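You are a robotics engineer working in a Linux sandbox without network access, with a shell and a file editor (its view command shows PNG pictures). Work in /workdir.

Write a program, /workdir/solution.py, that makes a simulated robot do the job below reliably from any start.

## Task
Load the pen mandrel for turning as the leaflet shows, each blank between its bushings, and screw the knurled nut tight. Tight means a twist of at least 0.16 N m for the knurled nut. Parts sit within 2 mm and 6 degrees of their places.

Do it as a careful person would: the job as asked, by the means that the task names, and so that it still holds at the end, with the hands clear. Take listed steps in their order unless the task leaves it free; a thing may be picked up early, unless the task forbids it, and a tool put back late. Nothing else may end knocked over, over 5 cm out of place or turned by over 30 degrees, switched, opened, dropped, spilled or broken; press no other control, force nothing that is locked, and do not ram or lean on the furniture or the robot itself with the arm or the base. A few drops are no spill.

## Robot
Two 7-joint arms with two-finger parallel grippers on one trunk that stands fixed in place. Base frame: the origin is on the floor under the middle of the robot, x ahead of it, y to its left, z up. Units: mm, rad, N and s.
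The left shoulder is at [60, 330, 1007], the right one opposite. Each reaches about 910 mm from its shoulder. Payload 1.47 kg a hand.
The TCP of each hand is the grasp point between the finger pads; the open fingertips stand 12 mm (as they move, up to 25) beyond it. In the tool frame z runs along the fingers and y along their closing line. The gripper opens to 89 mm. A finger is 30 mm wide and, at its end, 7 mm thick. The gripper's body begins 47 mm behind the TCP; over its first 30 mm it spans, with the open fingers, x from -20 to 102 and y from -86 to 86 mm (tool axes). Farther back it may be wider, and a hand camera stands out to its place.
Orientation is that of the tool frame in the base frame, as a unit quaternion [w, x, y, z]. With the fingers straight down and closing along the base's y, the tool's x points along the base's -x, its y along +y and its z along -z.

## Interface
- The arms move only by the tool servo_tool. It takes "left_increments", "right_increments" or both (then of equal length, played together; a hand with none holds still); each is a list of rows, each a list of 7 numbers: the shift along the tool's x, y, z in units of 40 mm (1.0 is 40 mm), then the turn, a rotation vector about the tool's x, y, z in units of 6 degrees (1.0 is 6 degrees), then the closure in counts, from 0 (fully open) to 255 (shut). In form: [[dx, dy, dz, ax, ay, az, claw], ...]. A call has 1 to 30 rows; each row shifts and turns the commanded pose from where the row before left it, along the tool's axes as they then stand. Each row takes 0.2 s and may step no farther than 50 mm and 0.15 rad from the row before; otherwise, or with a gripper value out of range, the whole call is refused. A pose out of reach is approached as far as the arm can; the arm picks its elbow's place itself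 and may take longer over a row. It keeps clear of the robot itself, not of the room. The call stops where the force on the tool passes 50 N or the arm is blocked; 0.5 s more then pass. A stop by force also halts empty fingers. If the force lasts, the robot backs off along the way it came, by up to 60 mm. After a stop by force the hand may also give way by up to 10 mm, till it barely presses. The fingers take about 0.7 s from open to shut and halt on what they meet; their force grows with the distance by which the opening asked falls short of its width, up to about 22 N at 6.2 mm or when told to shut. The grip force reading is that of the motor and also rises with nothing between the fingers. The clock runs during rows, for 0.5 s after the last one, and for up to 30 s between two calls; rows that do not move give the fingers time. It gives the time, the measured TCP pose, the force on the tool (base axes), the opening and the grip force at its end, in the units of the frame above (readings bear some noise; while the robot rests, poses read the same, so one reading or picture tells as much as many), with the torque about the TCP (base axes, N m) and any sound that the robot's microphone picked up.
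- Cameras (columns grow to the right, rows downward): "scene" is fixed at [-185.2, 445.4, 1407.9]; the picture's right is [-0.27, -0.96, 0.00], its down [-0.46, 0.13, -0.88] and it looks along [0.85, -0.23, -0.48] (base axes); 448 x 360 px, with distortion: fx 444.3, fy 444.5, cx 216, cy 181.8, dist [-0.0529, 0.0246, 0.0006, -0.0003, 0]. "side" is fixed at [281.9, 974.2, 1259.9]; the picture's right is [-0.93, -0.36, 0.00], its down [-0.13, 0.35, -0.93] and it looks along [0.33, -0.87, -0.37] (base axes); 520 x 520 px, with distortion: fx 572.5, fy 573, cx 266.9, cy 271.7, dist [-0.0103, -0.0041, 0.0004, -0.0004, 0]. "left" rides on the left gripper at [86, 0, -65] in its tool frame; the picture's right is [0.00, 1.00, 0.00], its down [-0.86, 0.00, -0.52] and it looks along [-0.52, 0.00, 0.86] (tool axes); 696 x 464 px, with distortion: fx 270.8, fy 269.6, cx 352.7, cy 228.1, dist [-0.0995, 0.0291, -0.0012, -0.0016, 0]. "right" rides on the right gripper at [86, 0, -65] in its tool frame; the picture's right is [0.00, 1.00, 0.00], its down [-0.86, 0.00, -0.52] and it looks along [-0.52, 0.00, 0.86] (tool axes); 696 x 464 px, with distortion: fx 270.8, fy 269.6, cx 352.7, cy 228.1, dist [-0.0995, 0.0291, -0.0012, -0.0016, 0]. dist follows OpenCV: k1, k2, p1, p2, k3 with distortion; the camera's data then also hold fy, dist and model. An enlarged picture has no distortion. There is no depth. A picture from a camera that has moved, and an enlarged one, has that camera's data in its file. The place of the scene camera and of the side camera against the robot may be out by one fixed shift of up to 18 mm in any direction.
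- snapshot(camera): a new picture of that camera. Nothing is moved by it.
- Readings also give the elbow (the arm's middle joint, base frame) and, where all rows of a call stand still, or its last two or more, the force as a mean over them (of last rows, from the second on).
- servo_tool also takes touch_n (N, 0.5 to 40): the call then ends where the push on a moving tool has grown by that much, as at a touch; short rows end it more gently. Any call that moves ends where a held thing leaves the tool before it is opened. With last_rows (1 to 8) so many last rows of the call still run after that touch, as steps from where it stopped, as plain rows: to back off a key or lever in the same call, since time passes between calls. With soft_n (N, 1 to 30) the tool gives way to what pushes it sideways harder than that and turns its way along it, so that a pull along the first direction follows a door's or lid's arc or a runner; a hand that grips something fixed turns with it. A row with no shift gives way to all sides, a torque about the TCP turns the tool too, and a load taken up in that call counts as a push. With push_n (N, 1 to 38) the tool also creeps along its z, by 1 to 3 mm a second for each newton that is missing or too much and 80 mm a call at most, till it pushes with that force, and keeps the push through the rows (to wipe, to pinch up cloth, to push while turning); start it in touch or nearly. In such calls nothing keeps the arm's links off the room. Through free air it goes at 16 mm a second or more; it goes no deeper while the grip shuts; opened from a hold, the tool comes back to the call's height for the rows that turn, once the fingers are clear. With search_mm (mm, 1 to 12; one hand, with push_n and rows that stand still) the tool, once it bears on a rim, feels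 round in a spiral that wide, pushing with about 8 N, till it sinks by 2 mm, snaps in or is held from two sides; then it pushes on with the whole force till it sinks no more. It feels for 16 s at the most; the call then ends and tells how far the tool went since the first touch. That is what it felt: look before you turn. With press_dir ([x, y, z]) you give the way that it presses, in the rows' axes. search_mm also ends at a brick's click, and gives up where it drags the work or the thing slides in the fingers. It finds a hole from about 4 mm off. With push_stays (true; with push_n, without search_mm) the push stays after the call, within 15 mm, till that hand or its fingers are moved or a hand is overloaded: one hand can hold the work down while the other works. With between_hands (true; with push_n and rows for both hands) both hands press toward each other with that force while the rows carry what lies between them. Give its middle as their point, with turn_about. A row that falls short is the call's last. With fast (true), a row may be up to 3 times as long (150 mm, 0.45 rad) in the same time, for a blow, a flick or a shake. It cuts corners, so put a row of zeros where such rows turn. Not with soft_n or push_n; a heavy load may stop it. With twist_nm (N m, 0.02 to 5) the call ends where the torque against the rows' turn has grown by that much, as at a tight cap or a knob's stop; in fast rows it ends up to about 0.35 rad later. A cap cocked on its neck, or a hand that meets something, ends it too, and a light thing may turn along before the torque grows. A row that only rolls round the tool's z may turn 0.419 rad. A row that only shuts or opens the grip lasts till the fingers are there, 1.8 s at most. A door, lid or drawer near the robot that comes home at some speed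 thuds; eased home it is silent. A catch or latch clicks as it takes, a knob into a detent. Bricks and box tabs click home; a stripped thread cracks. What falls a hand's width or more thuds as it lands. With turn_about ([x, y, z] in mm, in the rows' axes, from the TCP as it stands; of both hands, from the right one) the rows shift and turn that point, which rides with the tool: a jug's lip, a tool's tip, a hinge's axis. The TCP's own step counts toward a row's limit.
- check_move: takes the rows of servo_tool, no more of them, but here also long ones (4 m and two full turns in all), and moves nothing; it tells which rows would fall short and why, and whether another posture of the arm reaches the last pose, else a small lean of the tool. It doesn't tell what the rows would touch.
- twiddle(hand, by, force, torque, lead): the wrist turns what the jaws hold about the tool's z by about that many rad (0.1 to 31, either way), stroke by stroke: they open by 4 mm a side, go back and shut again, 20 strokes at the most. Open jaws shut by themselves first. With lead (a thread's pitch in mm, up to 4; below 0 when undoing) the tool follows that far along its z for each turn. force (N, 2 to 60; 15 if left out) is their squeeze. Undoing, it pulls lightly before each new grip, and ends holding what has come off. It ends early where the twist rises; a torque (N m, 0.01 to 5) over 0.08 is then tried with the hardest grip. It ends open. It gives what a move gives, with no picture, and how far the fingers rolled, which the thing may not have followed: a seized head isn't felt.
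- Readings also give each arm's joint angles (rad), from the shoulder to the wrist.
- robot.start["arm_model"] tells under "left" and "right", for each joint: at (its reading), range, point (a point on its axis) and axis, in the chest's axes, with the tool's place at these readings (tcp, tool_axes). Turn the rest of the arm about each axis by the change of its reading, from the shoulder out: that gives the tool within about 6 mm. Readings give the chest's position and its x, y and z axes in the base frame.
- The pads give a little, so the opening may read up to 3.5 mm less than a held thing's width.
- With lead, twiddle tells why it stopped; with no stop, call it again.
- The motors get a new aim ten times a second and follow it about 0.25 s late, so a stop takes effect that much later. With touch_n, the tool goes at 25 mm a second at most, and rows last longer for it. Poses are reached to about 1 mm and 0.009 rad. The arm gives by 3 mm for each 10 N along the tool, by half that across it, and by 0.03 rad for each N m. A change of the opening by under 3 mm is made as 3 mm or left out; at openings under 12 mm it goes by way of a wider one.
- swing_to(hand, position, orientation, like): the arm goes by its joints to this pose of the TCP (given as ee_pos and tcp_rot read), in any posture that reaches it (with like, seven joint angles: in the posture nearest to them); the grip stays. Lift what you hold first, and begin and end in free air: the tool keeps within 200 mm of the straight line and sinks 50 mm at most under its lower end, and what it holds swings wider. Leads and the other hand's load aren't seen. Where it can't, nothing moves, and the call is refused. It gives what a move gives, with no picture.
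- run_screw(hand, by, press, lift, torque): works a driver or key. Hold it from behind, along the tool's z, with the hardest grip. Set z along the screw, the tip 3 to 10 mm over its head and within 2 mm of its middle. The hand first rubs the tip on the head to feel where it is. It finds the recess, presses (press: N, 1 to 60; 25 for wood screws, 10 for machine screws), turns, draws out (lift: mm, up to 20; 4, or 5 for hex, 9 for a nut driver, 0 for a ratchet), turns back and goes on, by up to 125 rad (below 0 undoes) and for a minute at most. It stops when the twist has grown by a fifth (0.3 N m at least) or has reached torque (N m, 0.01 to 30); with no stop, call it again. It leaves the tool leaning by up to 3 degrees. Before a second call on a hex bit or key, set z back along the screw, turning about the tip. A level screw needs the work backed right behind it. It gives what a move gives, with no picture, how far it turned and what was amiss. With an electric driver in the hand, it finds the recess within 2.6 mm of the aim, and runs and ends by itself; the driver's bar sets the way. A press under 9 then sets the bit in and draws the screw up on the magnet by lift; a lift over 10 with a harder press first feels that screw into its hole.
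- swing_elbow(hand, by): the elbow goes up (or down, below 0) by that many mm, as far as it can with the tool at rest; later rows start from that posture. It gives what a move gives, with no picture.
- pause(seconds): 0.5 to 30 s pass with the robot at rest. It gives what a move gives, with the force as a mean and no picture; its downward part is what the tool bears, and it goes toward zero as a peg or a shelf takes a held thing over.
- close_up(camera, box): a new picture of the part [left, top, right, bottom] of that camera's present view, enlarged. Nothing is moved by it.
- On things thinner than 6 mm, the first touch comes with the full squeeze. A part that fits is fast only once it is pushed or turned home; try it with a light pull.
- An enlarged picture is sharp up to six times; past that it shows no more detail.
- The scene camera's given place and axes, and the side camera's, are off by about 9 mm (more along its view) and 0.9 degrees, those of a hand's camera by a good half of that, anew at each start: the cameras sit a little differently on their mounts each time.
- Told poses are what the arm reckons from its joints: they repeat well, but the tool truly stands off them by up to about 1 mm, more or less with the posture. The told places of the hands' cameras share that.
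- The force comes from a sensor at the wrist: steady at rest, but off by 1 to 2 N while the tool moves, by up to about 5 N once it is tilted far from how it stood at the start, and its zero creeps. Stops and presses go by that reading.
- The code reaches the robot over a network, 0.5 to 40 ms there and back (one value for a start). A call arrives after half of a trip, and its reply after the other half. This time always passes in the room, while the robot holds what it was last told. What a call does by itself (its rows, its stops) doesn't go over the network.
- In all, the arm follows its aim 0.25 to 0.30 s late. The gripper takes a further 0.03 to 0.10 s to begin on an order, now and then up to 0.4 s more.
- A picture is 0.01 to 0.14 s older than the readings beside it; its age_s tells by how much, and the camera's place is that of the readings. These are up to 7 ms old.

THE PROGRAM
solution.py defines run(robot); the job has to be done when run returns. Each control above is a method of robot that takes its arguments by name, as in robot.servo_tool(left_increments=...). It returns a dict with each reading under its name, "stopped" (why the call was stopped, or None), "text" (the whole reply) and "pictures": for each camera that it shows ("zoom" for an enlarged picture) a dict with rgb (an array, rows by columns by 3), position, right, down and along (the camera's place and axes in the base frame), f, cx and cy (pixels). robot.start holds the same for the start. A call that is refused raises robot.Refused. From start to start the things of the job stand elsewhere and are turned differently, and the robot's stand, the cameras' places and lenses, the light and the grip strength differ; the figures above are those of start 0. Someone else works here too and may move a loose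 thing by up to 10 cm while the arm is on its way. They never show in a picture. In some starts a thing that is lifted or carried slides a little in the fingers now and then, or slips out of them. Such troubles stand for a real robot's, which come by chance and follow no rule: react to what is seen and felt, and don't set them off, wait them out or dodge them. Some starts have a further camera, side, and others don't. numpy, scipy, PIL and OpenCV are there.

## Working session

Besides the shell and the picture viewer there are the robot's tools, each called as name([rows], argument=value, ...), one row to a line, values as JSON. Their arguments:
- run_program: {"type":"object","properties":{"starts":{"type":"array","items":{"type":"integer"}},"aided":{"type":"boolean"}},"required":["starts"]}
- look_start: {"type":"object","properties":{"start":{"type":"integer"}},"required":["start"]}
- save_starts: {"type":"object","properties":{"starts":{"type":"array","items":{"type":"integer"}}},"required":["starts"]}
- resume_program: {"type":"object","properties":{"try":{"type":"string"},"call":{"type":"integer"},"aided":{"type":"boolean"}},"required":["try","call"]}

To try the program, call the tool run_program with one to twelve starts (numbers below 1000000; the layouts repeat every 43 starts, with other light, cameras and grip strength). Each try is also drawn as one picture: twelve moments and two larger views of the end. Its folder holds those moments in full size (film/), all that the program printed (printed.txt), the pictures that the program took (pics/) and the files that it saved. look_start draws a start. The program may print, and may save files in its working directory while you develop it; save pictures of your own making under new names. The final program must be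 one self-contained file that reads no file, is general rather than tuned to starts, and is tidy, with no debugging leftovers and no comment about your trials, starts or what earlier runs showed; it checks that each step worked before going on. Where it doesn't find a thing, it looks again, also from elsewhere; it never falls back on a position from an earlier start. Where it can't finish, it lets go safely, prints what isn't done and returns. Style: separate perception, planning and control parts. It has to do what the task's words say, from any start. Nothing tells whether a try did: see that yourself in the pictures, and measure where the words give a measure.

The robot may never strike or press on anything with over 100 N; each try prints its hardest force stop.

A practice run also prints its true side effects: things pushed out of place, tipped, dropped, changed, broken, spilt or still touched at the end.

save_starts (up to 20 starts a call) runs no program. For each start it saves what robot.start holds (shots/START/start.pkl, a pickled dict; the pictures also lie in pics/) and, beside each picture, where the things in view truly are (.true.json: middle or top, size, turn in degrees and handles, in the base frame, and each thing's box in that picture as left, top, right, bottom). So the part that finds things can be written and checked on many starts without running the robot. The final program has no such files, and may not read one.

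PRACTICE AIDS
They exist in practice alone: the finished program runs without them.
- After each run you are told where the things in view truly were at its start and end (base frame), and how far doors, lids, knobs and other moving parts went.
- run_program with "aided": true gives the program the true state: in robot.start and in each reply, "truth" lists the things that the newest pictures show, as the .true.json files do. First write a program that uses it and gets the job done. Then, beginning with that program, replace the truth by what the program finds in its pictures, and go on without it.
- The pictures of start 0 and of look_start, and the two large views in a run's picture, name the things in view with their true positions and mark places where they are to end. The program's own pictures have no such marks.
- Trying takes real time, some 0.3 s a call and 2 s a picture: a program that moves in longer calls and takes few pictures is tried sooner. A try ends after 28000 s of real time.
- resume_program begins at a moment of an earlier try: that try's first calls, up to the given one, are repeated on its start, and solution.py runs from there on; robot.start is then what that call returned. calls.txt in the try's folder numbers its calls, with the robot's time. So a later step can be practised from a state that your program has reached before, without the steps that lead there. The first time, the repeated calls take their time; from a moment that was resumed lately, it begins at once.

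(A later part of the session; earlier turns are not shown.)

```bash
cd /workdir && cat src/40_kinematics.py src/42_grips.py src/44_planner.py
```

```text
# ======================================================================================
# Planning: the arm's reach and postures
# ======================================================================================

class Chain:
    """The kinematics of one arm."""
    WRIST_BACK, WRIST_ASIDE, WRIST_REACH = 247.0, 76.0, 645.0   # from the TCP along and across the tool; from the shoulder
    MARGIN = np.array([0.3, 0.2, 0.3, 0.22, 0.3, 0.25, 0.3])    # kept from each joint's ends
    POSTURE = np.array([0, 0, 4e-4, 0, 4e-5, 0, 0])             # how firmly each joint is drawn to zero

    def __init__(self, model, chest_position, chest_axes):
        chest = Pose(chest_position, np.array(chest_axes, float).T)
        self.points, self.axes = chest.to_world(model["point"]), np.array(model["axis"]) @ chest.R.T
        self.tool = chest @ Pose(model["tcp"], np.array(model["tool_axes"], float).T)
        self.at, self.limits = np.array(model["at"]), np.array(model["range"])
        self.shoulder = self.points[0]

    def forward(self, joints):
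        """A point on each joint's axis, the axes, and the tool's pose."""
        R, p, points, axes = np.eye(3), np.zeros(3), [], []
        for point, axis, angle in zip(self.points, self.axes, joints - self.at):
            points.append(R @ point + p)
            axes.append(R @ axis)
            R = R @ rotation(axis * angle)
            p = points[-1] - R @ point
        return np.array(points), np.array(axes), Pose(p, R) @ self.tool

    def outward(self, point):
        return azimuth_of(point - self.shoulder)

    def seed(self, pose):
        """Joint angles of the elbow-up posture, roughly right for the pose."""
        joints = np.array([0.0, 0.4, 0.0, 1.6, 0.0, 1.0, 0.0])
        wrist = pose.to_world([0, 0, -self.WRIST_BACK])
        joints[0] = self.outward(wrist) * np.sign(self.axes[0, 2])
        _, axes, tool = self.forward(joints)
        joints[6] = wrap(hand_azimuth(pose) - self.outward(wrist)) * -np.sign(axes[6] @ tool.R[:, 2])
        return joints

    def solve(self, pose, joints=None):
        """Joint angles for the pose with the elbow up, clear of the joints' ends; None if there are none."""
        x, y, z = pose.to_local(self.shoulder)
        if np.hypot(np.hypot(x, y) - self.WRIST_ASIDE, z + self.WRIST_BACK) > self.WRIST_REACH:
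            return None
        joints = self.seed(pose) if joints is None else joints.copy()
        low, high = self.limits[:, 0] + self.MARGIN, self.limits[:, 1] - self.MARGIN
        for _ in range(40):
            points, axes, tool = self.forward(joints)
            error = np.r_[(pose.p - tool.p) / 300, rotation_vector(pose.R @ tool.R.T)]
            jacobian = np.vstack([np.cross(axes, tool.p - points).T / 300, axes.T])
            step = np.linalg.solve(jacobian.T @ jacobian + np.diag(self.POSTURE + 2e-4), jacobian.T @ error - self.POSTURE * joints)
            joints = np.clip(joints + step * min(1.0, 0.4 / max(np.abs(step).max(), 1e-9)), low, high)
            if np.abs(step).max() < 2e-3:
                break
        return joints if np.linalg.norm(error) < 0.006 else None


def hand_azimuth(pose):
    return azimuth_of(np.cross(UP, pose.R[:, 1]))


def viewpoint(target, distance, azimuth, tilt, slant=0.0):
    """A tool pose whose camera is at that distance from the target, looking `slant` off straight down toward the azimuth."""
    R = facing(azimuth, tilt)
    eye = target - distance * (np.sin(slant) * heading(azimuth) - np.cos(slant) * UP)
    return Pose(eye - R @ CAMERA_IN_TOOL.p, R)


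# ======================================================================================
# Planning: clearances and grips
# ======================================================================================

LEAST_CLEARANCE = 1.2
GOOD_CLEARANCE = 5.0
RELEASE_PLAY = 8.0      # how much wider than a part the fingers open to let go of it


@lru_cache(maxsize=None)
def hand_spheres(opening):
    """The hand as groups of points in the tool frame, each with the room that it needs; the pads come first."""
    pads, backs = finger_boxes(opening)[0::4], [box for k, box in enumerate(finger_boxes(opening)) if k % 4]
    groups = [(pads, 3.5, 0.0), (backs, 5.0, 0.5), (CAMERA_BOXES, 5.0, 2.0)]
    return [(np.vstack([box.surface(step) for box in boxes]), room) for boxes, step, room in groups] + [(body_points(), 3.5)]


@lru_cache(maxsize=None)
def finger_points(opening):
    """A few points on the pads and the plates behind them."""
    boxes = finger_boxes(opening)
    return np.vstack([box.surface(7.5) for box in boxes[0::4] + boxes[1::4]])


def clearance(points, radii, solids):
    """The least gap between the spheres and the solids, counted up to twice a good one."""
    middle, least = points.mean(0), 2 * GOOD_CLEARANCE
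    size = np.linalg.norm(points - middle, axis=1).max() + np.max(radii)
    for solid in solids:
        if solid.distance(middle) - size < least:
            least = min(least, float((solid.distance(points) - radii).min()))
    return least


def room_at(places, points, solids):
    """The gap between the solids and the points, shifted to each of the places; zero where it is too small."""
    room = np.full(len(places), 2 * GOOD_CLEARANCE)
    for some in (points[::11], points):
        for solid in solids:
            left = room > LEAST_CLEARANCE
            room[left] = np.minimum(room[left], solid.distance(some + places[left, None]).min(1))
    return np.where(room > LEAST_CLEARANCE, room, 0)


def hand_clearance(pose, opening, solids):
    return min(clearance(pose.to_world(points), room, solids) for points, room in hand_spheres(round(opening)))


def arm_spheres(chain, joints):
    """Middles and radii of spheres that fill out the wrist and the forearm."""
    points, axes, tool = chain.forward(joints)
    flange = tool.to_world(np.linspace([0, 0, -185], [0, 0, -265], 4))
    to_elbow = axes[4] * np.sign(axes[4] @ (points[3] - points[5]))
    wrist = points[5] + grid([0, 45, 90], [-32, 0, 32]) @ [to_elbow, axes[5]]
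    forearm = points[5] + np.arange(135, 360, 45)[:, None] * to_elbow
    return np.vstack([flange, (flange[1] + points[5]) / 2, wrist, forearm, points[3]]), np.repeat([45, 48, 62, 70], [5, 9, 5, 1])


def arm_clearance(chain, joints, solids):
    return clearance(*arm_spheres(chain, joints), solids)


@dataclass(frozen=True)
class Grip:
    """How the fingers hold an upright band of that width and length: their tilt, and how far
    ahead of its axis and above its lower end their corner stands."""
    width: float
    length: float
    tilt: float
    ahead: float
    up: float

    @cached_property
    def tool(self):
        """The tool's pose in a frame at the band's middle, with the camera's side toward x."""
        R = facing(0, self.tilt)
        return Pose([self.ahead, 0, self.up - self.length / 2] - R @ [-FINGER_HALF_WIDTH, 0, fingertip_reach(self.width)], R)

    @cached_property
    def contact(self):
        """The length of band that lies between the pads even if the aim is a little off."""
        ahead, up = np.array([[-1.5], [1.5]]) - self.ahead, np.arange(0.25, self.length, 0.5) - self.up
        across, behind = ahead * np.cos(self.tilt) + up * np.sin(self.tilt), up * np.cos(self.tilt) - ahead * np.sin(self.tilt)
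        return 0.5 * ((0 < across) & (across < 2 * FINGER_HALF_WIDTH) & (0 < behind) & (behind < 38)).sum(1).min()

    @cached_property
    def cost(self):
        wanted, foot = (18.0, 16.0) if self.length > 30 else (min(9.0, self.length - 2.5), 2.5)
        off_centre = abs(self.ahead + FINGER_HALF_WIDTH) if self.tilt < deg(10) else 0.0
        return 0.8 * max(0.0, wanted - self.contact) + 0.1 * abs(self.up - foot) + 0.02 * abs(self.ahead) + 0.1 * off_centre


@lru_cache(maxsize=None)
def grips(width, length, tilt):
    """The sound grips at that tilt, best first."""
    ups = np.arange(-4.0, 40.0, 4.0) if length > 30 else np.r_[-24:0:2.0, 0.5:8:1.0, 9:20:2.0]
    every = (Grip(width, length, tilt, ahead, up) for ahead, up in grid(np.arange(-28.5, 13.0, 1.5), ups))
    return sorted((grip for grip in every if grip.contact >= (12 if length > 30 else 5)), key=lambda grip: grip.cost)


@dataclass
class Handle:
    """A stretch of a part that the fingers can close on: its frame has x toward the camera's side."""
    part: Part
    frame: Pose
    width: float
    length: float


def handles(part, spin_step=deg(15)):
    """The ways to close on the part across its band."""
    kind, found = part.kind, []
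    middle = part.pose @ Pose(kind.level(np.mean(kind.band)) * UP)
    for frame, held in ((middle, part), (middle @ FLIP, Part(kind, part.pose @ FLIP) if kind.reversible else part)):
        if kind.square:
            spins = deg([0, 90, 180, 270])
        elif abs(part.axis[2]) > 0.87:
            spins = np.arange(0, 2 * np.pi, spin_step)
        else:
            spins = azimuth_of(frame.R[2]) + np.pi + deg([0, -15, 15, 180, 165, 195])
        found += [Handle(held, frame @ yawed([0, 0, 0], spin), 2 * kind.radius, kind.band[1] - kind.band[0]) for spin in spins]
    return found


def end_handles(part):
    """The ways to close on the two ends of a lying part."""
    kind, across = part.kind, unit(np.cross(part.axis, UP) + 1e-9)
    face = 2 * min(kind.barrels[0][0], kind.barrels[-1][0])
    return [Handle(part, Pose(part.pose.p, np.stack([side * across, side * part.axis, np.cross(across, part.axis)], 1)), kind.length, face)
            for side in (-1, 1) if abs(part.axis[2]) < 0.6]


# ======================================================================================
# Planning: taking a part and bringing it somewhere
# ======================================================================================

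@dataclass
class Hold:
    """A part between the fingers: its pose in the tool frame, and its width there."""
    kind: Kind
    pose: Pose
    width: float

    def tool_for(self, part_pose):
        return part_pose @ self.pose.inverse()


@dataclass
class Stance:
    """A tool pose at a part, and the way down to it from above."""
    hold: Hold
    tool: Pose
    opening: float
    cost: float
    drop: float = 0.0           # how far the part is still to go when let go here
    way: list = None            # poses from the height of travel to one straight over the tool pose
    joints: np.ndarray = None   # those of the first of them

    @property
    def part_pose(self):
        return self.tool @ self.hold.pose


@dataclass
class Transfer:
    taking: Stance
    placing: Stance
    threads: bool   # onto the rod, not to a better place on the bench

    @property
    def cost(self):
        return self.taking.cost + self.placing.cost


class Planner:
    """Finds how to take a part and where to bring it, for one arm and the scene as it is known."""
    THREADING_TILTS = tuple(deg([45, 50, 56, 62, 70, 80, 90]))
    OTHER_TILTS = tuple(deg([-25, -12, 0, 12, 25, 35, 45, 56, 62, 70, 80, 90, 105, 120, 135]))
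    PLAYS = (16.0, 11.0, 7.0, 5.0)                 # how much wider than a part the fingers may open to take it
    SLIDES = (0, 3, 6, 10, 15, 20, 30, 45, 60)     # heights over its seat from which a part may be let slide
    DROPS = (0, 1.5, 3, 5)                         # the same over the bench
    STRAINED = 11.0                                # the cost above which a part is first brought to a better place

    def __init__(self, chain, scene):
        self.chain, self.scene, self.failures = chain, scene, []

    def travel_height(self, kind=None):
        return self.scene.tip[2] + (120 if kind and kind.square else 95)

    def posture(self, pose):
        """Joint angles for a pose high over the bench that keep the arm off the room; None if there are none."""
        joints = self.chain.solve(pose)
        return joints if joints is not None and arm_clearance(self.chain, joints, self.scene.solids()) > 5 else None

    def awkwardness(self, tool):
        return 0.6 * abs(wrap(hand_azimuth(tool) - self.chain.outward(tool.p)))

    def ways_down(self, stance):
        """Straight down, or with the fingers first swung away from the robot, which brings the wrist nearer."""
        tool, outward = stance.tool, self.chain.outward(stance.tool.p)
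        high = tool.at_height(self.travel_height(stance.hold.kind))
        yield [high]
        if high.p[2] - tool.p[2] > 180:
            for swing, lift in ((20, 120), (35, 85), (50, 85)):
                yield [high.nudged(np.r_[0, 0, 0, -deg(swing) * heading(outward + np.pi / 2)]), tool.shifted(lift * UP)]

    def reach(self, stance, solids):
        """Adds the way down to the stance, and its cost; False if the arm cannot follow any."""
        last = self.chain.solve(stance.tool)
        if last is None or arm_clearance(self.chain, last, solids) < 3:
            return False
        if any(hand_clearance(stance.tool.shifted(lift * UP), stance.opening, solids) < 0 for lift in (20, 45, 75, 110)):
            return False
        for detours, way in enumerate(self.ways_down(stance)):
            slope = [way[0].toward(way[-1], share) for share in (1, 0.8, 0.6, 0.4, 0.2)] if detours else []
            path = [last]
            for pose in [stance.tool.toward(way[-1], 0.5), *slope, way[0]]:
                path.append(None if path[-1] is None else self.chain.solve(pose, path[-1]))
            if path[-1] is None or any(arm_clearance(self.chain, joints, solids) < 3 for joints in path):
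                continue
            travel = np.abs(np.diff(path, axis=0)).sum(0)
            if travel.max() < 1.3 and all(hand_clearance(pose, stance.opening, solids) > 8 for pose in slope):
                stance.way, stance.joints = way, path[-1]
                stance.cost += 2.0 * max(0.0, travel[4] - 0.7) + 2.0 * max(0.0, 0.7 - min(joints[3] for joints in path)) + 0.5 * detours
                return True
        return False

    def cheapest(self, stances, solids):
        """Of the stances, the cheapest that the arm can reach; None if there is none."""
        best = None
        for stance in sorted(stances, key=lambda stance: stance.cost):
            if best and stance.cost >= best.cost:
                break
            if self.reach(stance, solids) and not (best and best.cost <= stance.cost):
                best = stance
        return best

    # ---- taking

    def takings(self, handle, tilt, solids):
        """Stances in which the hand fits round the handle at that tilt."""
        near = [solid for solid in solids if solid.distance(handle.frame.p) < 45 + handle.width / 2]
        options, stances = grips(handle.width, handle.length, tilt), []
        R = handle.frame.R @ options[0].tool.R
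        places, costs = handle.frame.to_world([grip.tool.p for grip in options]), np.array([grip.cost for grip in options])
        for play in self.PLAYS:
            opening = handle.width + play
            fingers = np.vstack([finger_points(opening), finger_points(handle.width)]) @ R.T
            for count in (8, len(options)):
                room = room_at(places[:count], fingers, near)
                fitting = np.where(room > 0, costs[:count] + 1.5 * np.maximum(0, 2.4 - room), np.inf)
                if fitting.min() < costs[min(count, len(costs) - 1)] + 0.3:
                    break
            for _ in range(3):
                best = fitting.argmin()
                if np.isinf(fitting[best]):
                    break
                tool = Pose(places[best], R)
                room = hand_clearance(tool.shifted(2.5 * UP), opening, solids)
                if room > LEAST_CLEARANCE:
                    cost = fitting[best] + 0.25 * (16 - play) + 1.2 * max(0, GOOD_CLEARANCE - room) + self.awkwardness(tool) + self.ill_repute(tool)
                    stances.append(Stance(Hold(handle.part.kind, tool.inverse() @ handle.part.pose, handle.width), tool, opening, cost))
                    if room > GOOD_CLEARANCE - 1:
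                        return stances
                    break
                fitting[np.linalg.norm(places[:count] - places[best], axis=1) < 6] = np.inf
        return stances

    def ill_repute(self, tool):
        """The cost of being much like a tool pose in which taking a part has failed."""
        return sum(6.0 for other in self.failures if np.linalg.norm(other.p - tool.p) < 30 and turn_between(other.R, tool.R) < deg(25))

    def best_pair(self, part, part_handles, tilts, placing):
        """The cheapest (taking, placing) stances that share a hold; None if there are none."""
        solids, ways, goals, best = self.scene.solids(without=part), [], {}, (np.inf, None)
        for handle in part_handles:
            for tilt in tilts:
                options = grips(handle.width, handle.length, tilt)
                tool = handle.frame @ options[0].tool
                if tool.R[2, 2] < -0.4 and abs(tool.R[2, 1]) < 0.5 and tool.R[2, 0] > -0.62:
                    ways.append((options[0].cost + self.awkwardness(tool), handle, tilt))
        for bound, handle, tilt in sorted(ways, key=lambda way: way[0]):
            if bound >= best[0]:
                break
            for taking in self.takings(handle, tilt, solids):
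                if taking.cost >= best[0]:
                    continue
                key = tuple(np.round(np.r_[taking.hold.pose.p, taking.hold.pose.R[:, 2]], 2))
                if key not in goals:
                    goals[key] = placing(taking.hold, solids)
                goal = goals[key]
                if goal and taking.cost + goal.cost < best[0] and self.reach(taking, solids) and taking.cost + goal.cost < best[0]:
                    best = (taking.cost + goal.cost, (taking, goal))
        return best[1]

    # ---- placing

    def lowered(self, hold, target, drops, solids):
        """The lowest stance, of those `drops` over the target, in which the hand has room to let go; None if there is none."""
        tool, opening = hold.tool_for(target), hold.width + RELEASE_PLAY
        if tool.R[2, 2] > 0.1 or tool.R[2, 0] < -0.65 or self.awkwardness(tool) > 0.6 * deg(155):
            return None
        for drop in drops:
            lifted = tool.shifted(drop * UP)
            if all(hand_clearance(lifted, gap, solids) > LEAST_CLEARANCE for gap in (opening, hold.width)):
                return Stance(hold, lifted, opening, self.awkwardness(tool), drop)
        return None

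    def seating(self, hold, spin, solids):
        """The stance in which to let go of the held part on the rod, turned by `spin`; None if there is no room."""
        kind, goal = hold.kind, self.scene.goal()
        depth = self.scene.tip[2] - (goal.p[2] - kind.length / 2)
        slides = [slide for slide in self.SLIDES if slide <= (3 if kind.square else max(0, depth - 7))]
        stance = self.lowered(hold, goal @ yawed([0, 0, 0], spin), slides, solids)
        if stance:
            stance.cost += 0.08 * stance.drop
        return stance

    def threading(self, hold, solids):
        """The best stance in which to let go of the held part on the rod; None if there is none."""
        stances = [self.seating(hold, spin, solids) for spin in deg(np.arange(0, 360, 90 if hold.kind.square else 30))]
        return self.cheapest([stance for stance in stances if stance and self.awkwardness(stance.tool) < 0.6 * deg(125)], solids)

    def turning(self, nut):
        """The stance from straight above, with the pads over the whole knurl, in which the wrist turns the nut."""
        width, middle = 2 * NUT.radius, nut.pose.to_world(NUT.level(NUT.band[0] - 1.5) * UP)
        tool = Pose(middle + fingertip_reach(width) * UP, facing(self.chain.outward(middle), 0))
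        stance = Stance(Hold(NUT, tool.inverse() @ nut.pose, width), tool, width + 20, 0.0)
        return stance if self.reach(stance, self.scene.solids()) else None

    def regripping(self, part):
        """A stance in which to take hold of a part that is caught on the rod; None if there is none."""
        pair = self.best_pair(part, handles(part), self.THREADING_TILTS, self.threading)
        return pair and pair[0]

    def roomy_places(self, solids, count=3):
        """Places on the bare bench, well within reach, with the most room round them."""
        places = self.scene.bare
        room = np.min([solid.distance(places + 10 * UP) for solid in solids[1:]], axis=0)
        distance = np.hypot(*(places - self.chain.shoulder)[:, :2].T)
        merit, found = np.minimum(room, 90) - 0.25 * np.abs(distance - 570) - 1000 * (room < 35), []
        while len(found) < count and merit.max() > -500:
            found.append(places[merit.argmax()])
            merit[np.linalg.norm(places - found[-1], axis=1) < 80] = -np.inf
        return found

    def setting_down(self, hold, solids, lean):
        """The best stance in which to leave the held part on the bench at that lean; None if there is none."""
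        kind, bench = hold.kind, self.scene.bench
        roll = azimuth_of(hold.pose.R[1]) - np.pi / 2 if abs(hold.pose.R[1, 2]) < 0.7 else azimuth_of(-hold.pose.R[2])
        for place in self.roomy_places(solids):
            stances = []
            for yaw, half_turn in grid(np.arange(0, 2 * np.pi, deg(30)), [0, np.pi] if lean else [0]):
                target = posed(kind, place, bench, lean, yaw) @ yawed([0, 0, 0], half_turn - roll)
                stance = self.lowered(hold, target, self.DROPS, solids)
                if stance:
                    next_turn = abs(wrap(yaw - self.chain.outward(place))) if lean and not kind.reversible else 0.0
                    stance.cost += 0.8 * stance.drop + 0.8 * next_turn
                    stances.append(stance)
            best = self.cheapest(stances, solids)
            if best or not stances:
                return best
        return None

    def dumping(self, hold):
        """A stance in which to leave the held part on the bench anyhow; None if there is none."""
        solids, stances = self.scene.solids(), []
        for place in self.roomy_places(solids):
            R = facing(self.chain.outward(place), deg(20))
            part_pose = Pose(place + hold.kind.half_height((R @ hold.pose.R)[2, 2]) * UP, R @ hold.pose.R)
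            stances.append(self.lowered(hold, part_pose, range(0, 40, 4), solids))
        return self.cheapest(list(filter(None, stances)), solids)

    def transfer(self, part):
        """Onto the rod if that can be done in one go, else a step toward it; None if the part cannot be taken."""
        def plan(part_handles, tilts, lean=None):
            placing = self.threading if lean is None else lambda hold, solids: self.setting_down(hold, solids, lean)
            pair = self.best_pair(part, part_handles, tilts, placing)
            return pair and Transfer(*pair, threads=lean is None)

        direct = plan(handles(part), self.THREADING_TILTS)
        if direct and direct.cost < self.STRAINED:
            return direct
        for detour in (lambda: plan(handles(part), self.OTHER_TILTS, 0.0),
                       lambda: plan(handles(part) + end_handles(part), self.OTHER_TILTS, np.pi / 2)):
            transfer = detour()
            if transfer and not (direct and direct.cost < transfer.cost + 4):
                return transfer
        return direct
```

```bash
cd /workdir && cat src/50_control.py src/52_observer.py dev/spy.py
```

```text
# ======================================================================================
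# Control
# ======================================================================================

class Trouble(Exception):
    """A step did not work out."""


def quaternion_matrix(q):
    w, vector = q[0], np.array(q[1:], float)
    size = np.linalg.norm(vector)
    return rotation(vector / max(size, 1e-9) * 2 * np.arctan2(size, w))


def matrix_quaternion(R):
    vector = rotation_vector(R)
    angle = np.linalg.norm(vector)
    return [float(np.cos(angle / 2)), *(vector / max(angle, 1e-9) * np.sin(angle / 2)).tolist()]


class Arm:
    """One arm with its gripper and camera."""
    ROW_SHIFT, ROW_TURN = 40.0, deg(6)     # the units of servo_tool's rows

    def __init__(self, robot, side):
        self.robot, self.side = robot, side
        self.chain = Chain(robot.start["arm_model"][side], robot.start["chest position"], robot.start["chest axes"])
        self.lens = {key: value for key, value in robot.start["pictures"][side].items() if key != "rgb"}
        self.size = np.array(np.shape(robot.start["pictures"][side]["rgb"])[1::-1])
        self.mount = np.zeros(6)
        self.claw = 0
        self.read(robot.start)
        self.aim = self.pose

    def read(self, reply):
        def value(name):
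            return np.array(reply[f"{self.side}_{name}"], float)
        self.reply = reply
        self.pose = Pose(value("ee_pos"), quaternion_matrix(value("tcp_rot")))
        self.joints, self.opening = value("joint angles"), float(value("opening"))
        self.force = value("mean force" if f"{self.side}_mean force" in reply else "ft_force")
        self.torque = value("torque")

    def call(self, control, **arguments):
        """A control other than servo_tool that may move this arm."""
        self.read(getattr(self.robot, control)(hand=self.side, **arguments))
        self.aim = self.pose
        return self.reply

    # ---- motion

    def rows(self, waypoints, step, turn):
        rows, last = [], self.aim
        for pose in waypoints:
            shift, spin = pose.p - last.p, rotation_vector(last.R.T @ pose.R)
            count = int(max(1, np.ceil(np.linalg.norm(shift) / step), np.ceil(np.linalg.norm(spin) / turn)))
            for k in range(count):
                axes = last.R @ rotation(spin * k / count)
                rows.append([*(axes.T @ shift / count / self.ROW_SHIFT).tolist(), *(spin / count / self.ROW_TURN).tolist(), self.claw])
            last = pose
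        return rows

    def play(self, rows, **options):
        """Runs the rows; True if none was stopped or fell short."""
        for first in range(0, len(rows), 30):
            self.read(self.robot.servo_tool(**{f"{self.side}_increments": rows[first:first + 30]}, **options))
            if self.reply["stopped"] or any("out of reach" in key for key in self.reply):
                return False
        return True

    def move(self, *waypoints, step=40.0, turn=0.13, **options):
        """Straight through the waypoints; True if the last was reached without a stop."""
        still = [] if options else [[0.0] * 6 + [self.claw]]
        arrived = self.play(self.rows(waypoints, step, turn) + still, **options)
        self.aim = waypoints[-1] if arrived else self.pose
        return arrived

    def swing(self, pose, joints, splits=0):
        """By the joints to a pose in free air, if need be half the way at a time; True if the arm got there."""
        try:
            self.call("swing_to", position=pose.p.tolist(), orientation=matrix_quaternion(pose.R), like=joints.tolist())
            return not self.reply["stopped"] and np.linalg.norm(self.pose.p - pose.p) < 10
        except self.robot.Refused:
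            if np.linalg.norm(self.pose.p - pose.p) < 80 and np.abs(self.joints - joints).max() < 0.7:
                return self.move(pose)
        halfway = (self.joints + joints) / 2
        via = Pose((self.pose.p + pose.p) / 2, self.chain.forward(halfway)[2].R)
        halfway = self.chain.solve(via, halfway) if splits else None
        return halfway is not None and self.swing(via, halfway, splits - 1) and self.swing(pose, joints, splits - 1)

    def travel(self, pose, joints=None):
        """To a pose high in free air with the elbow up, if need be by way of a relaxed posture; True if the arm got there."""
        joints = self.chain.solve(pose) if joints is None else joints
        if joints is None:
            return False
        arrived = self.swing(pose, joints, 3)
        for anchor in ((self.pose.p + pose.p) / 2, pose.p, self.chain.shoulder + EX):
            way = self.chain.outward(anchor)
            via = Pose(self.chain.shoulder + 480 * heading(way) + 130 * UP, facing(way, deg(15)))
            relaxed = None if arrived else self.chain.solve(via)
            if relaxed is not None:
                arrived = self.swing(via, relaxed, 2) and self.swing(pose, joints, 3)
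        sag = self.chain.forward(joints)[0][3, 2] - self.chain.forward(self.joints)[0][3, 2]
        if arrived and sag > 15:
            self.call("swing_elbow", by=float(sag))
        return arrived

    def park(self):
        """Out of the way, in front of its own shoulder."""
        return self.travel(Pose(self.chain.shoulder + [250, 0, 165], facing(0, 0)))

    def settle(self, target, tolerance=0.35):
        """To the target in free air, correcting sideways misses."""
        for _ in range(4):
            if not self.move(target.shifted(3 * UP), target):
                return False
            miss = self.pose.p - target.p
            if np.hypot(miss[0], miss[1]) < tolerance:
                break
            self.aim = Pose(self.pose.p, self.pose.R if np.linalg.norm(miss) > 1.5 else self.aim.R)
        return True

    def feel_down(self, push):
        """Presses straight down, feeling round for a hole where it meets a rim."""
        self.play([[0.0] * 6 + [self.claw]] * 2, push_n=push, search_mm=3, press_dir=(self.pose.R.T @ -UP).tolist())
        self.aim = Pose(self.pose.p, self.aim.R)

    def set_opening(self, opening):
        self.claw = int(np.clip(round(255 * (1 - opening / FULL_OPENING)), 0, 255))
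        self.play([[0.0] * 6 + [self.claw]] * 2)

    # ---- pictures

    def blinds(self):
        return [Box(self.pose @ box.pose, box.half + 1.5) for box in finger_boxes(self.opening)]

    def snapshot(self):
        return Picture(self.robot.snapshot(camera=self.side)["pictures"][self.side])

    def enlarge(self, middle, zoom):
        half = self.size / zoom / 2
        middle = np.clip(middle, half, self.size - half)
        reply = self.robot.close_up(camera=self.side, box=[*(middle - half).tolist(), *(middle + half).tolist()])
        return Picture(reply["pictures"]["zoom"], self.mount, self.blinds())

    def close_up(self, point, zoom):
        """An enlarged picture about a point, as near to its middle as the camera's view allows."""
        camera = self.pose @ CAMERA_IN_TOOL
        view = dict(self.lens, rgb=np.zeros((1, 1, 3)), position=camera.p, **dict(zip(("right", "down", "along"), camera.R.T)))
        return self.enlarge(Picture(view, self.mount).project(point), zoom)

    def look_at(self, point, size):
        """A close-up that just takes in a thing of that size."""
        distance = np.linalg.norm((self.pose @ CAMERA_IN_TOOL).p - point)
        return self.close_up(point, np.clip(self.size[1] / self.lens["f"] * distance / size, 1.2, 6.0))

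    def mosaic(self):
        """Four enlarged pictures that together show what lies ahead of the fingers."""
        return [self.enlarge(self.size * share, 2.5) for share in grid([0.31, 0.69], [0.2, 0.56])]


class Observer:
    """Carries the hand's camera about, high over the bench, to learn what is where."""
    # (azimuth, tilt, slant) in degrees of the views that fix the mandrel and the camera's mounting
    MANDREL_VIEWS = ((0, 20, -5), (60, 40, 5), (0, 50, 8), (-60, 40, 5), (-60, 0, -10), (60, 0, -10))
    # stations in the mandrel's frame: each further survey takes the next set
    STATIONS = (((190, -40), (0, -40), (-190, -40)),
                ((240, -10), (90, -90), (-90, 10), (-260, -70)),
                ((230, -100), (80, 20), (-100, -100), (-330, -10)))

    def __init__(self, arm):
        self.arm, self.surveys, self.finder = arm, 0, None
        self.unconfirmed = {}   # the survey's score for each part that has not been looked at since

    def look_round(self):
        """Wide pictures of all that lies before the arm."""
        arm, pictures = self.arm, []
        for azimuth in deg([-30, 0, 30]):
            if arm.travel(Pose(arm.chain.shoulder + 400 * heading(azimuth) + 150 * UP, facing(azimuth, deg(45)))):
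                pictures.append(arm.snapshot())
        arm.park()
        return pictures

    def measure_mandrel(self, guess):
        """Its pose, with y pointing away from the robot; None if it is not there."""
        arm, outward, sightings = self.arm, self.arm.chain.outward(guess.p), []
        for azimuth, tilt, slant in deg(self.MANDREL_VIEWS):
            if arm.travel(viewpoint(guess.p, 400, outward + azimuth, tilt, slant)):
                picture = arm.close_up(guess.p + 50 * UP, 3)
                pose = fit_mandrel(picture, guess, 16 if sightings else 26)
                if pose:
                    sightings.append((picture, pose))
                    guess = yawed(pose.p, pose.yaw)
        if len(sightings) < 4:
            return None
        mandrel, arm.mount = calibrate(sightings, self.finger_anchors(guess))
        return yawed(mandrel.p, mandrel.yaw + np.pi * (mandrel.R[:, 1] @ heading(outward) < 0))

    def finger_anchors(self, mandrel):
        """Where the fingertips are and where they show, seen against the bench."""
        arm = self.arm
        arm.travel(viewpoint(mandrel.p, 400, arm.chain.outward(mandrel.p), deg(45), deg(8)))
        arm.set_opening(50)
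        picture, fingers, tool = Picture(arm.close_up(arm.pose.to_world([0, 0, 8]), 2.2).shot), Fingers(arm.opening), arm.pose
        arm.set_opening(FULL_OPENING)
        seen, score = fit_fingers(picture, fingers, tool)
        return [(picture, tool.to_world(fingers.landmarks), seen.to_world(fingers.landmarks))] if score > 0.6 else []

    def stand(self, planner, poses):
        """To the first of the poses that the arm can take; False if there is none."""
        for pose in poses:
            joints = planner.posture(pose)
            if joints is not None and self.arm.travel(pose, joints):
                return True
        return False

    def survey(self, planner):
        """Finds the fixtures and the parts that are not yet on the rod."""
        arm, scene, views = self.arm, planner.scene, []
        rear = azimuth_of(scene.mandrel.R[:, 1])
        arm.set_opening(FULL_OPENING)
        for u, v in self.STATIONS[self.surveys % len(self.STATIONS)]:
            spot = scene.mandrel.to_world([u, v, 0])
            aside = wrap(arm.chain.outward(spot) - rear)
            if self.stand(planner, (viewpoint(spot, 395, rear + share * aside, deg(24), slant)
                                    for share, slant in ((0, 0), (0.5, 0), (1, 0), (1, 0.2)))):
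                views.append(arm.mosaic())
        self.surveys += 1
        if not views:
            raise Trouble("the bench could not be looked over")
        survey = Survey(views, scene)
        found = find_fixtures(survey)
        scene.fixtures = found + [old for old in scene.fixtures if all(old.model is not new.model for new in found)]
        scene.bare, self.finder = survey.bare_places(), PartFinder(survey)
        sightings = self.finder.find_all(STACK[scene.loaded:])
        scene.parts = [sighting.part for sighting in sightings]
        self.unconfirmed = {sighting.part: sighting.score for sighting in sightings}

    def confirm(self, planner, part):
        """Whether the part is there; one that was unclear or does not stand upright is inspected first."""
        score = self.unconfirmed.pop(part, None)
        if score is None or (score > PartFinder.SURE and part.lean < deg(5)):
            return True
        return self.inspect(planner, part) or score > PartFinder.SURE

    def inspect(self, planner, part):
        """Looks at a part from several sides; True if it is made out, its pose then brought up to date."""
        arm, place, pictures = self.arm, part.pose.p, []
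        outward = arm.chain.outward(place)
        arm.set_opening(FULL_OPENING)
        for aside, slant in deg(((-60, 25), (0, 5), (60, 25))):
            if self.stand(planner, (viewpoint(place, 390 / np.cos(slant + more), outward + share * aside, slant + more + deg(25), slant + more)
                                    for share, more in ((1, 0), (0.6, 0.15), (0.3, 0.3)))):
                pictures.append(arm.look_at(place, part.kind.diagonal + 50))
                pictures[-1].blinds = [*pictures[-1].blinds, *planner.scene.rod_blinds()]
        others = [other.solid() for other in planner.scene.parts if other is not part]
        sighting = self.finder.identify(part.kind, [place], lambda _: pictures, others, enough=0.6)
        if sighting.score > PartFinder.LIKELY:
            part.pose = sighting.part.pose
        return sighting.score > PartFinder.LIKELY

    def next_on_rod(self, planner):
        """How far over its seat the next part of the stack sits; None if it is not on the rod."""
        arm, scene = self.arm, planner.scene
        kind, outward = STACK[scene.loaded], arm.chain.outward(scene.tip)
        for aside in deg([0, 25]):
            if self.stand(planner, [viewpoint(scene.tip, 300, outward + aside, deg(62), deg(50))]):
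                height, score = on_rod(scene, arm.look_at(scene.seat(scene.loaded).p + 5 * UP, kind.diagonal + 40))
                if score > 0.41:
                    return height
        return None


import pickle, time, sys
np.set_printoptions(suppress=True,precision=2,linewidth=190)
NAMES={'spacer':SPACER,'steel bushing':STEEL_BUSHING,'long pen blank':LONG_BLANK,'brass bushing':BRASS_BUSHING,'short pen blank':SHORT_BLANK,'black bushing':BLACK_BUSHING,'knurled nut':NUT}
STATE=dict(t=0,n=0,truth=[],job=None); DUMP=[]
def say(*a): print(f"[{STATE['n']:3d} {STATE['t']:5.0f}s]",*a,file=open('log.txt','a'))
def true_of(kind,p):
    c=[t for t in STATE['truth'] if NAMES.get(t['name']) is kind]
    if not c: return ''
    t=min(c,key=lambda t:np.linalg.norm(p-t['centre'])); return f"err {p-t['centre']} true tilt {t['tilt']}"
def pk(pic): return (pic.shot,[(b.pose.p,b.pose.R,b.half) for b in pic.blinds],STATE['job'].observer.arm.mount)
def traced(owner,name,show):
    g=owner if isinstance(owner,dict) else None
    f=g[name] if g else getattr(owner,name)
    def w(*a,**k):
        try: r=f(*a,**k)
        except Trouble as e:
            if not getattr(e,'said',0): e.said=1; say('TROUBLE in',name,':',e)
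            raise
        s=show(r,*a,**k) if show else None
        if s: say(name,s)
        return r
    if g: g[name]=w
    else: setattr(owner,name,w)
def st(a): return f"tilt {np.degrees(np.arctan2(a.tool.R[2,0],-a.tool.R[2,2])):.0f} az {np.degrees(wrap(hand_azimuth(a.tool)-STATE['job'].planner.chain.outward(a.tool.p))):.0f} c {a.cost:.1f} way {len(a.way)}"
def sh_transfer(t,pl,part):
    if not t: return f'{part.kind.name} NONE'
    return f"{part.kind.name}: {st(t.taking)} w {t.taking.hold.width:.0f}+{t.taking.opening-t.taking.hold.width:.0f} -> {'rod' if t.threads else 'bench lean %.0f'%np.degrees(Part(None,t.placing.part_pose).lean)} {st(t.placing)} drop {t.placing.drop}"
def sh_rest(r,part,pic,slack):
    DUMP.append(dict(tag='rest',n=STATE['n'],kind=KINDS.index(part.kind),pose=(part.pose.p,part.pose.R),pic=pk(pic)))
    return f"{r.score:.2f} shift {r.part.pose.p-part.pose.p} turn {np.degrees(turn_between(r.part.pose.R,part.pose.R)):.1f} lean {np.degrees(part.lean):.0f} {true_of(part.kind,r.part.pose.p)}"
def sh_held(r,kind,exp,tool,pic):
    ax=facing(hand_azimuth(tool),0)*[1,-1,-1]
    DUMP.append(dict(tag='held',n=STATE['n'],kind=KINDS.index(kind),pose=(exp.p,exp.R),tool=(tool.p,tool.R),pic=pk(pic)))
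    return f"{support(kind,r,pic)/100:.2f} shift {(r.p-exp.p)@ax} turn {np.degrees(rotation_vector(r.R@exp.R.T)@ax)} {true_of(kind,r.p)}"
def sh_rod(r,sc,pic):
    DUMP.append(dict(tag='rod',n=STATE['n'],loaded=sc.loaded,M=(sc.mandrel.p,sc.mandrel.R),pic=pk(pic)))
    return f"{STACK[sc.loaded].name} {np.array(r)} {true_of(STACK[sc.loaded],sc.seat(sc.loaded).p)}"
G=globals()
traced(Planner,'transfer',sh_transfer); traced(G,'resting',sh_rest); traced(G,'between_fingers',sh_held); traced(G,'on_rod',sh_rod)
traced(G,'find_tip',lambda r,pic,M,s: STATE['job'].scene and f"{r[0]-STATE['job'].scene.tip} {r[1]:.2f}")
traced(G,'calibrate',lambda r,s,a: f"{r[0].p} yaw {np.degrees(r[0].yaw):.1f} mount {r[1][:3]} {np.degrees(r[1][3:])} views {len(s)} anchors {len(a)}")
traced(PartFinder,'find_all',lambda r,*a:'; '.join(f"{s.part.kind.name} {s.part.pose.p.round()} {np.degrees(s.part.lean):.0f}deg {s.score:.2f}" for s in r))
traced(PartFinder,'identify',lambda r,self,kind,*a,**k: k and (f"{kind.name} {r.score:.2f}"+(f" {r.part.pose.p} lean {np.degrees(r.part.lean):.0f} {true_of(kind,r.part.pose.p)}" if r.part else '')))
def sh_feel(r,arm,push):
    h=STATE['job'].handler
    return f"over goal {h.over_goal():.1f} lateral {(h.held_pose.p-h.tip)[:2]} F {arm.force}"
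traced(Arm,'feel_down',sh_feel)
traced(Handler,'touch_down',lambda r,h,d,*a,**k: (r or h.hold) and f"{r} "+(f"over goal {h.over_goal():.1f}" if h.hold else f"z {h.arm.pose.p[2]:.1f}"))
traced(Job,'report',lambda r,j,why:str(why))
for n in ('take','set_down','thread','tighten','reseat'): traced(Handler,n,None)
for n in ('fetch','finish','take_stock'): traced(Job,n,None)
def sh_travel(r,arm,pose,joints=None):
    n=STATE.pop('ref',0); q=arm.chain.solve(pose) if joints is None else joints
    if n or not r or np.abs(arm.joints-q).max()>.5: return f"{r} refusals {n} wanted {q} got {arm.joints}"
traced(Arm,'travel',sh_travel)
_init=Job.__init__
def init(self,robot): STATE['job']=self; _init(self,robot)
Job.__init__=init
_run=run
def run(robot):
    class Spy:
        def __getattr__(self,n):
            f=getattr(robot,n)
            if n in('start','Refused'): return f
            def g(**k):
                try: r=f(**k)
                except robot.Refused as e: (say('refused',n,e) if n!='swing_to' else STATE.update(ref=STATE.get('ref',0)+1)); raise
                STATE['n']+=1; STATE['t']=r.get('t',STATE['t'])
                if n=='swing_elbow': say(n,k)
                if n=='twiddle': say(n,r.get('fingers rolled'),r[k['hand']+'_ee_pos'])
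                if r.get('truth'): STATE['truth']=r['truth']
                if r.get('stopped') and 'touch_n' not in k and 'search_mm' not in k: say(n,'stopped:',r['stopped'])
                for key in r:
                    if 'out of reach' in key or 'sound' in key: say(n,key,r[key])
                return r
            return g
    t0=time.process_time()
    try: _run(Spy())
    finally: pickle.dump(DUMP,open('dump.pkl','wb'))
    say('END loaded',STATE['job'].scene and STATE['job'].scene.loaded,f'cpu {time.process_time()-t0:.0f}')
```

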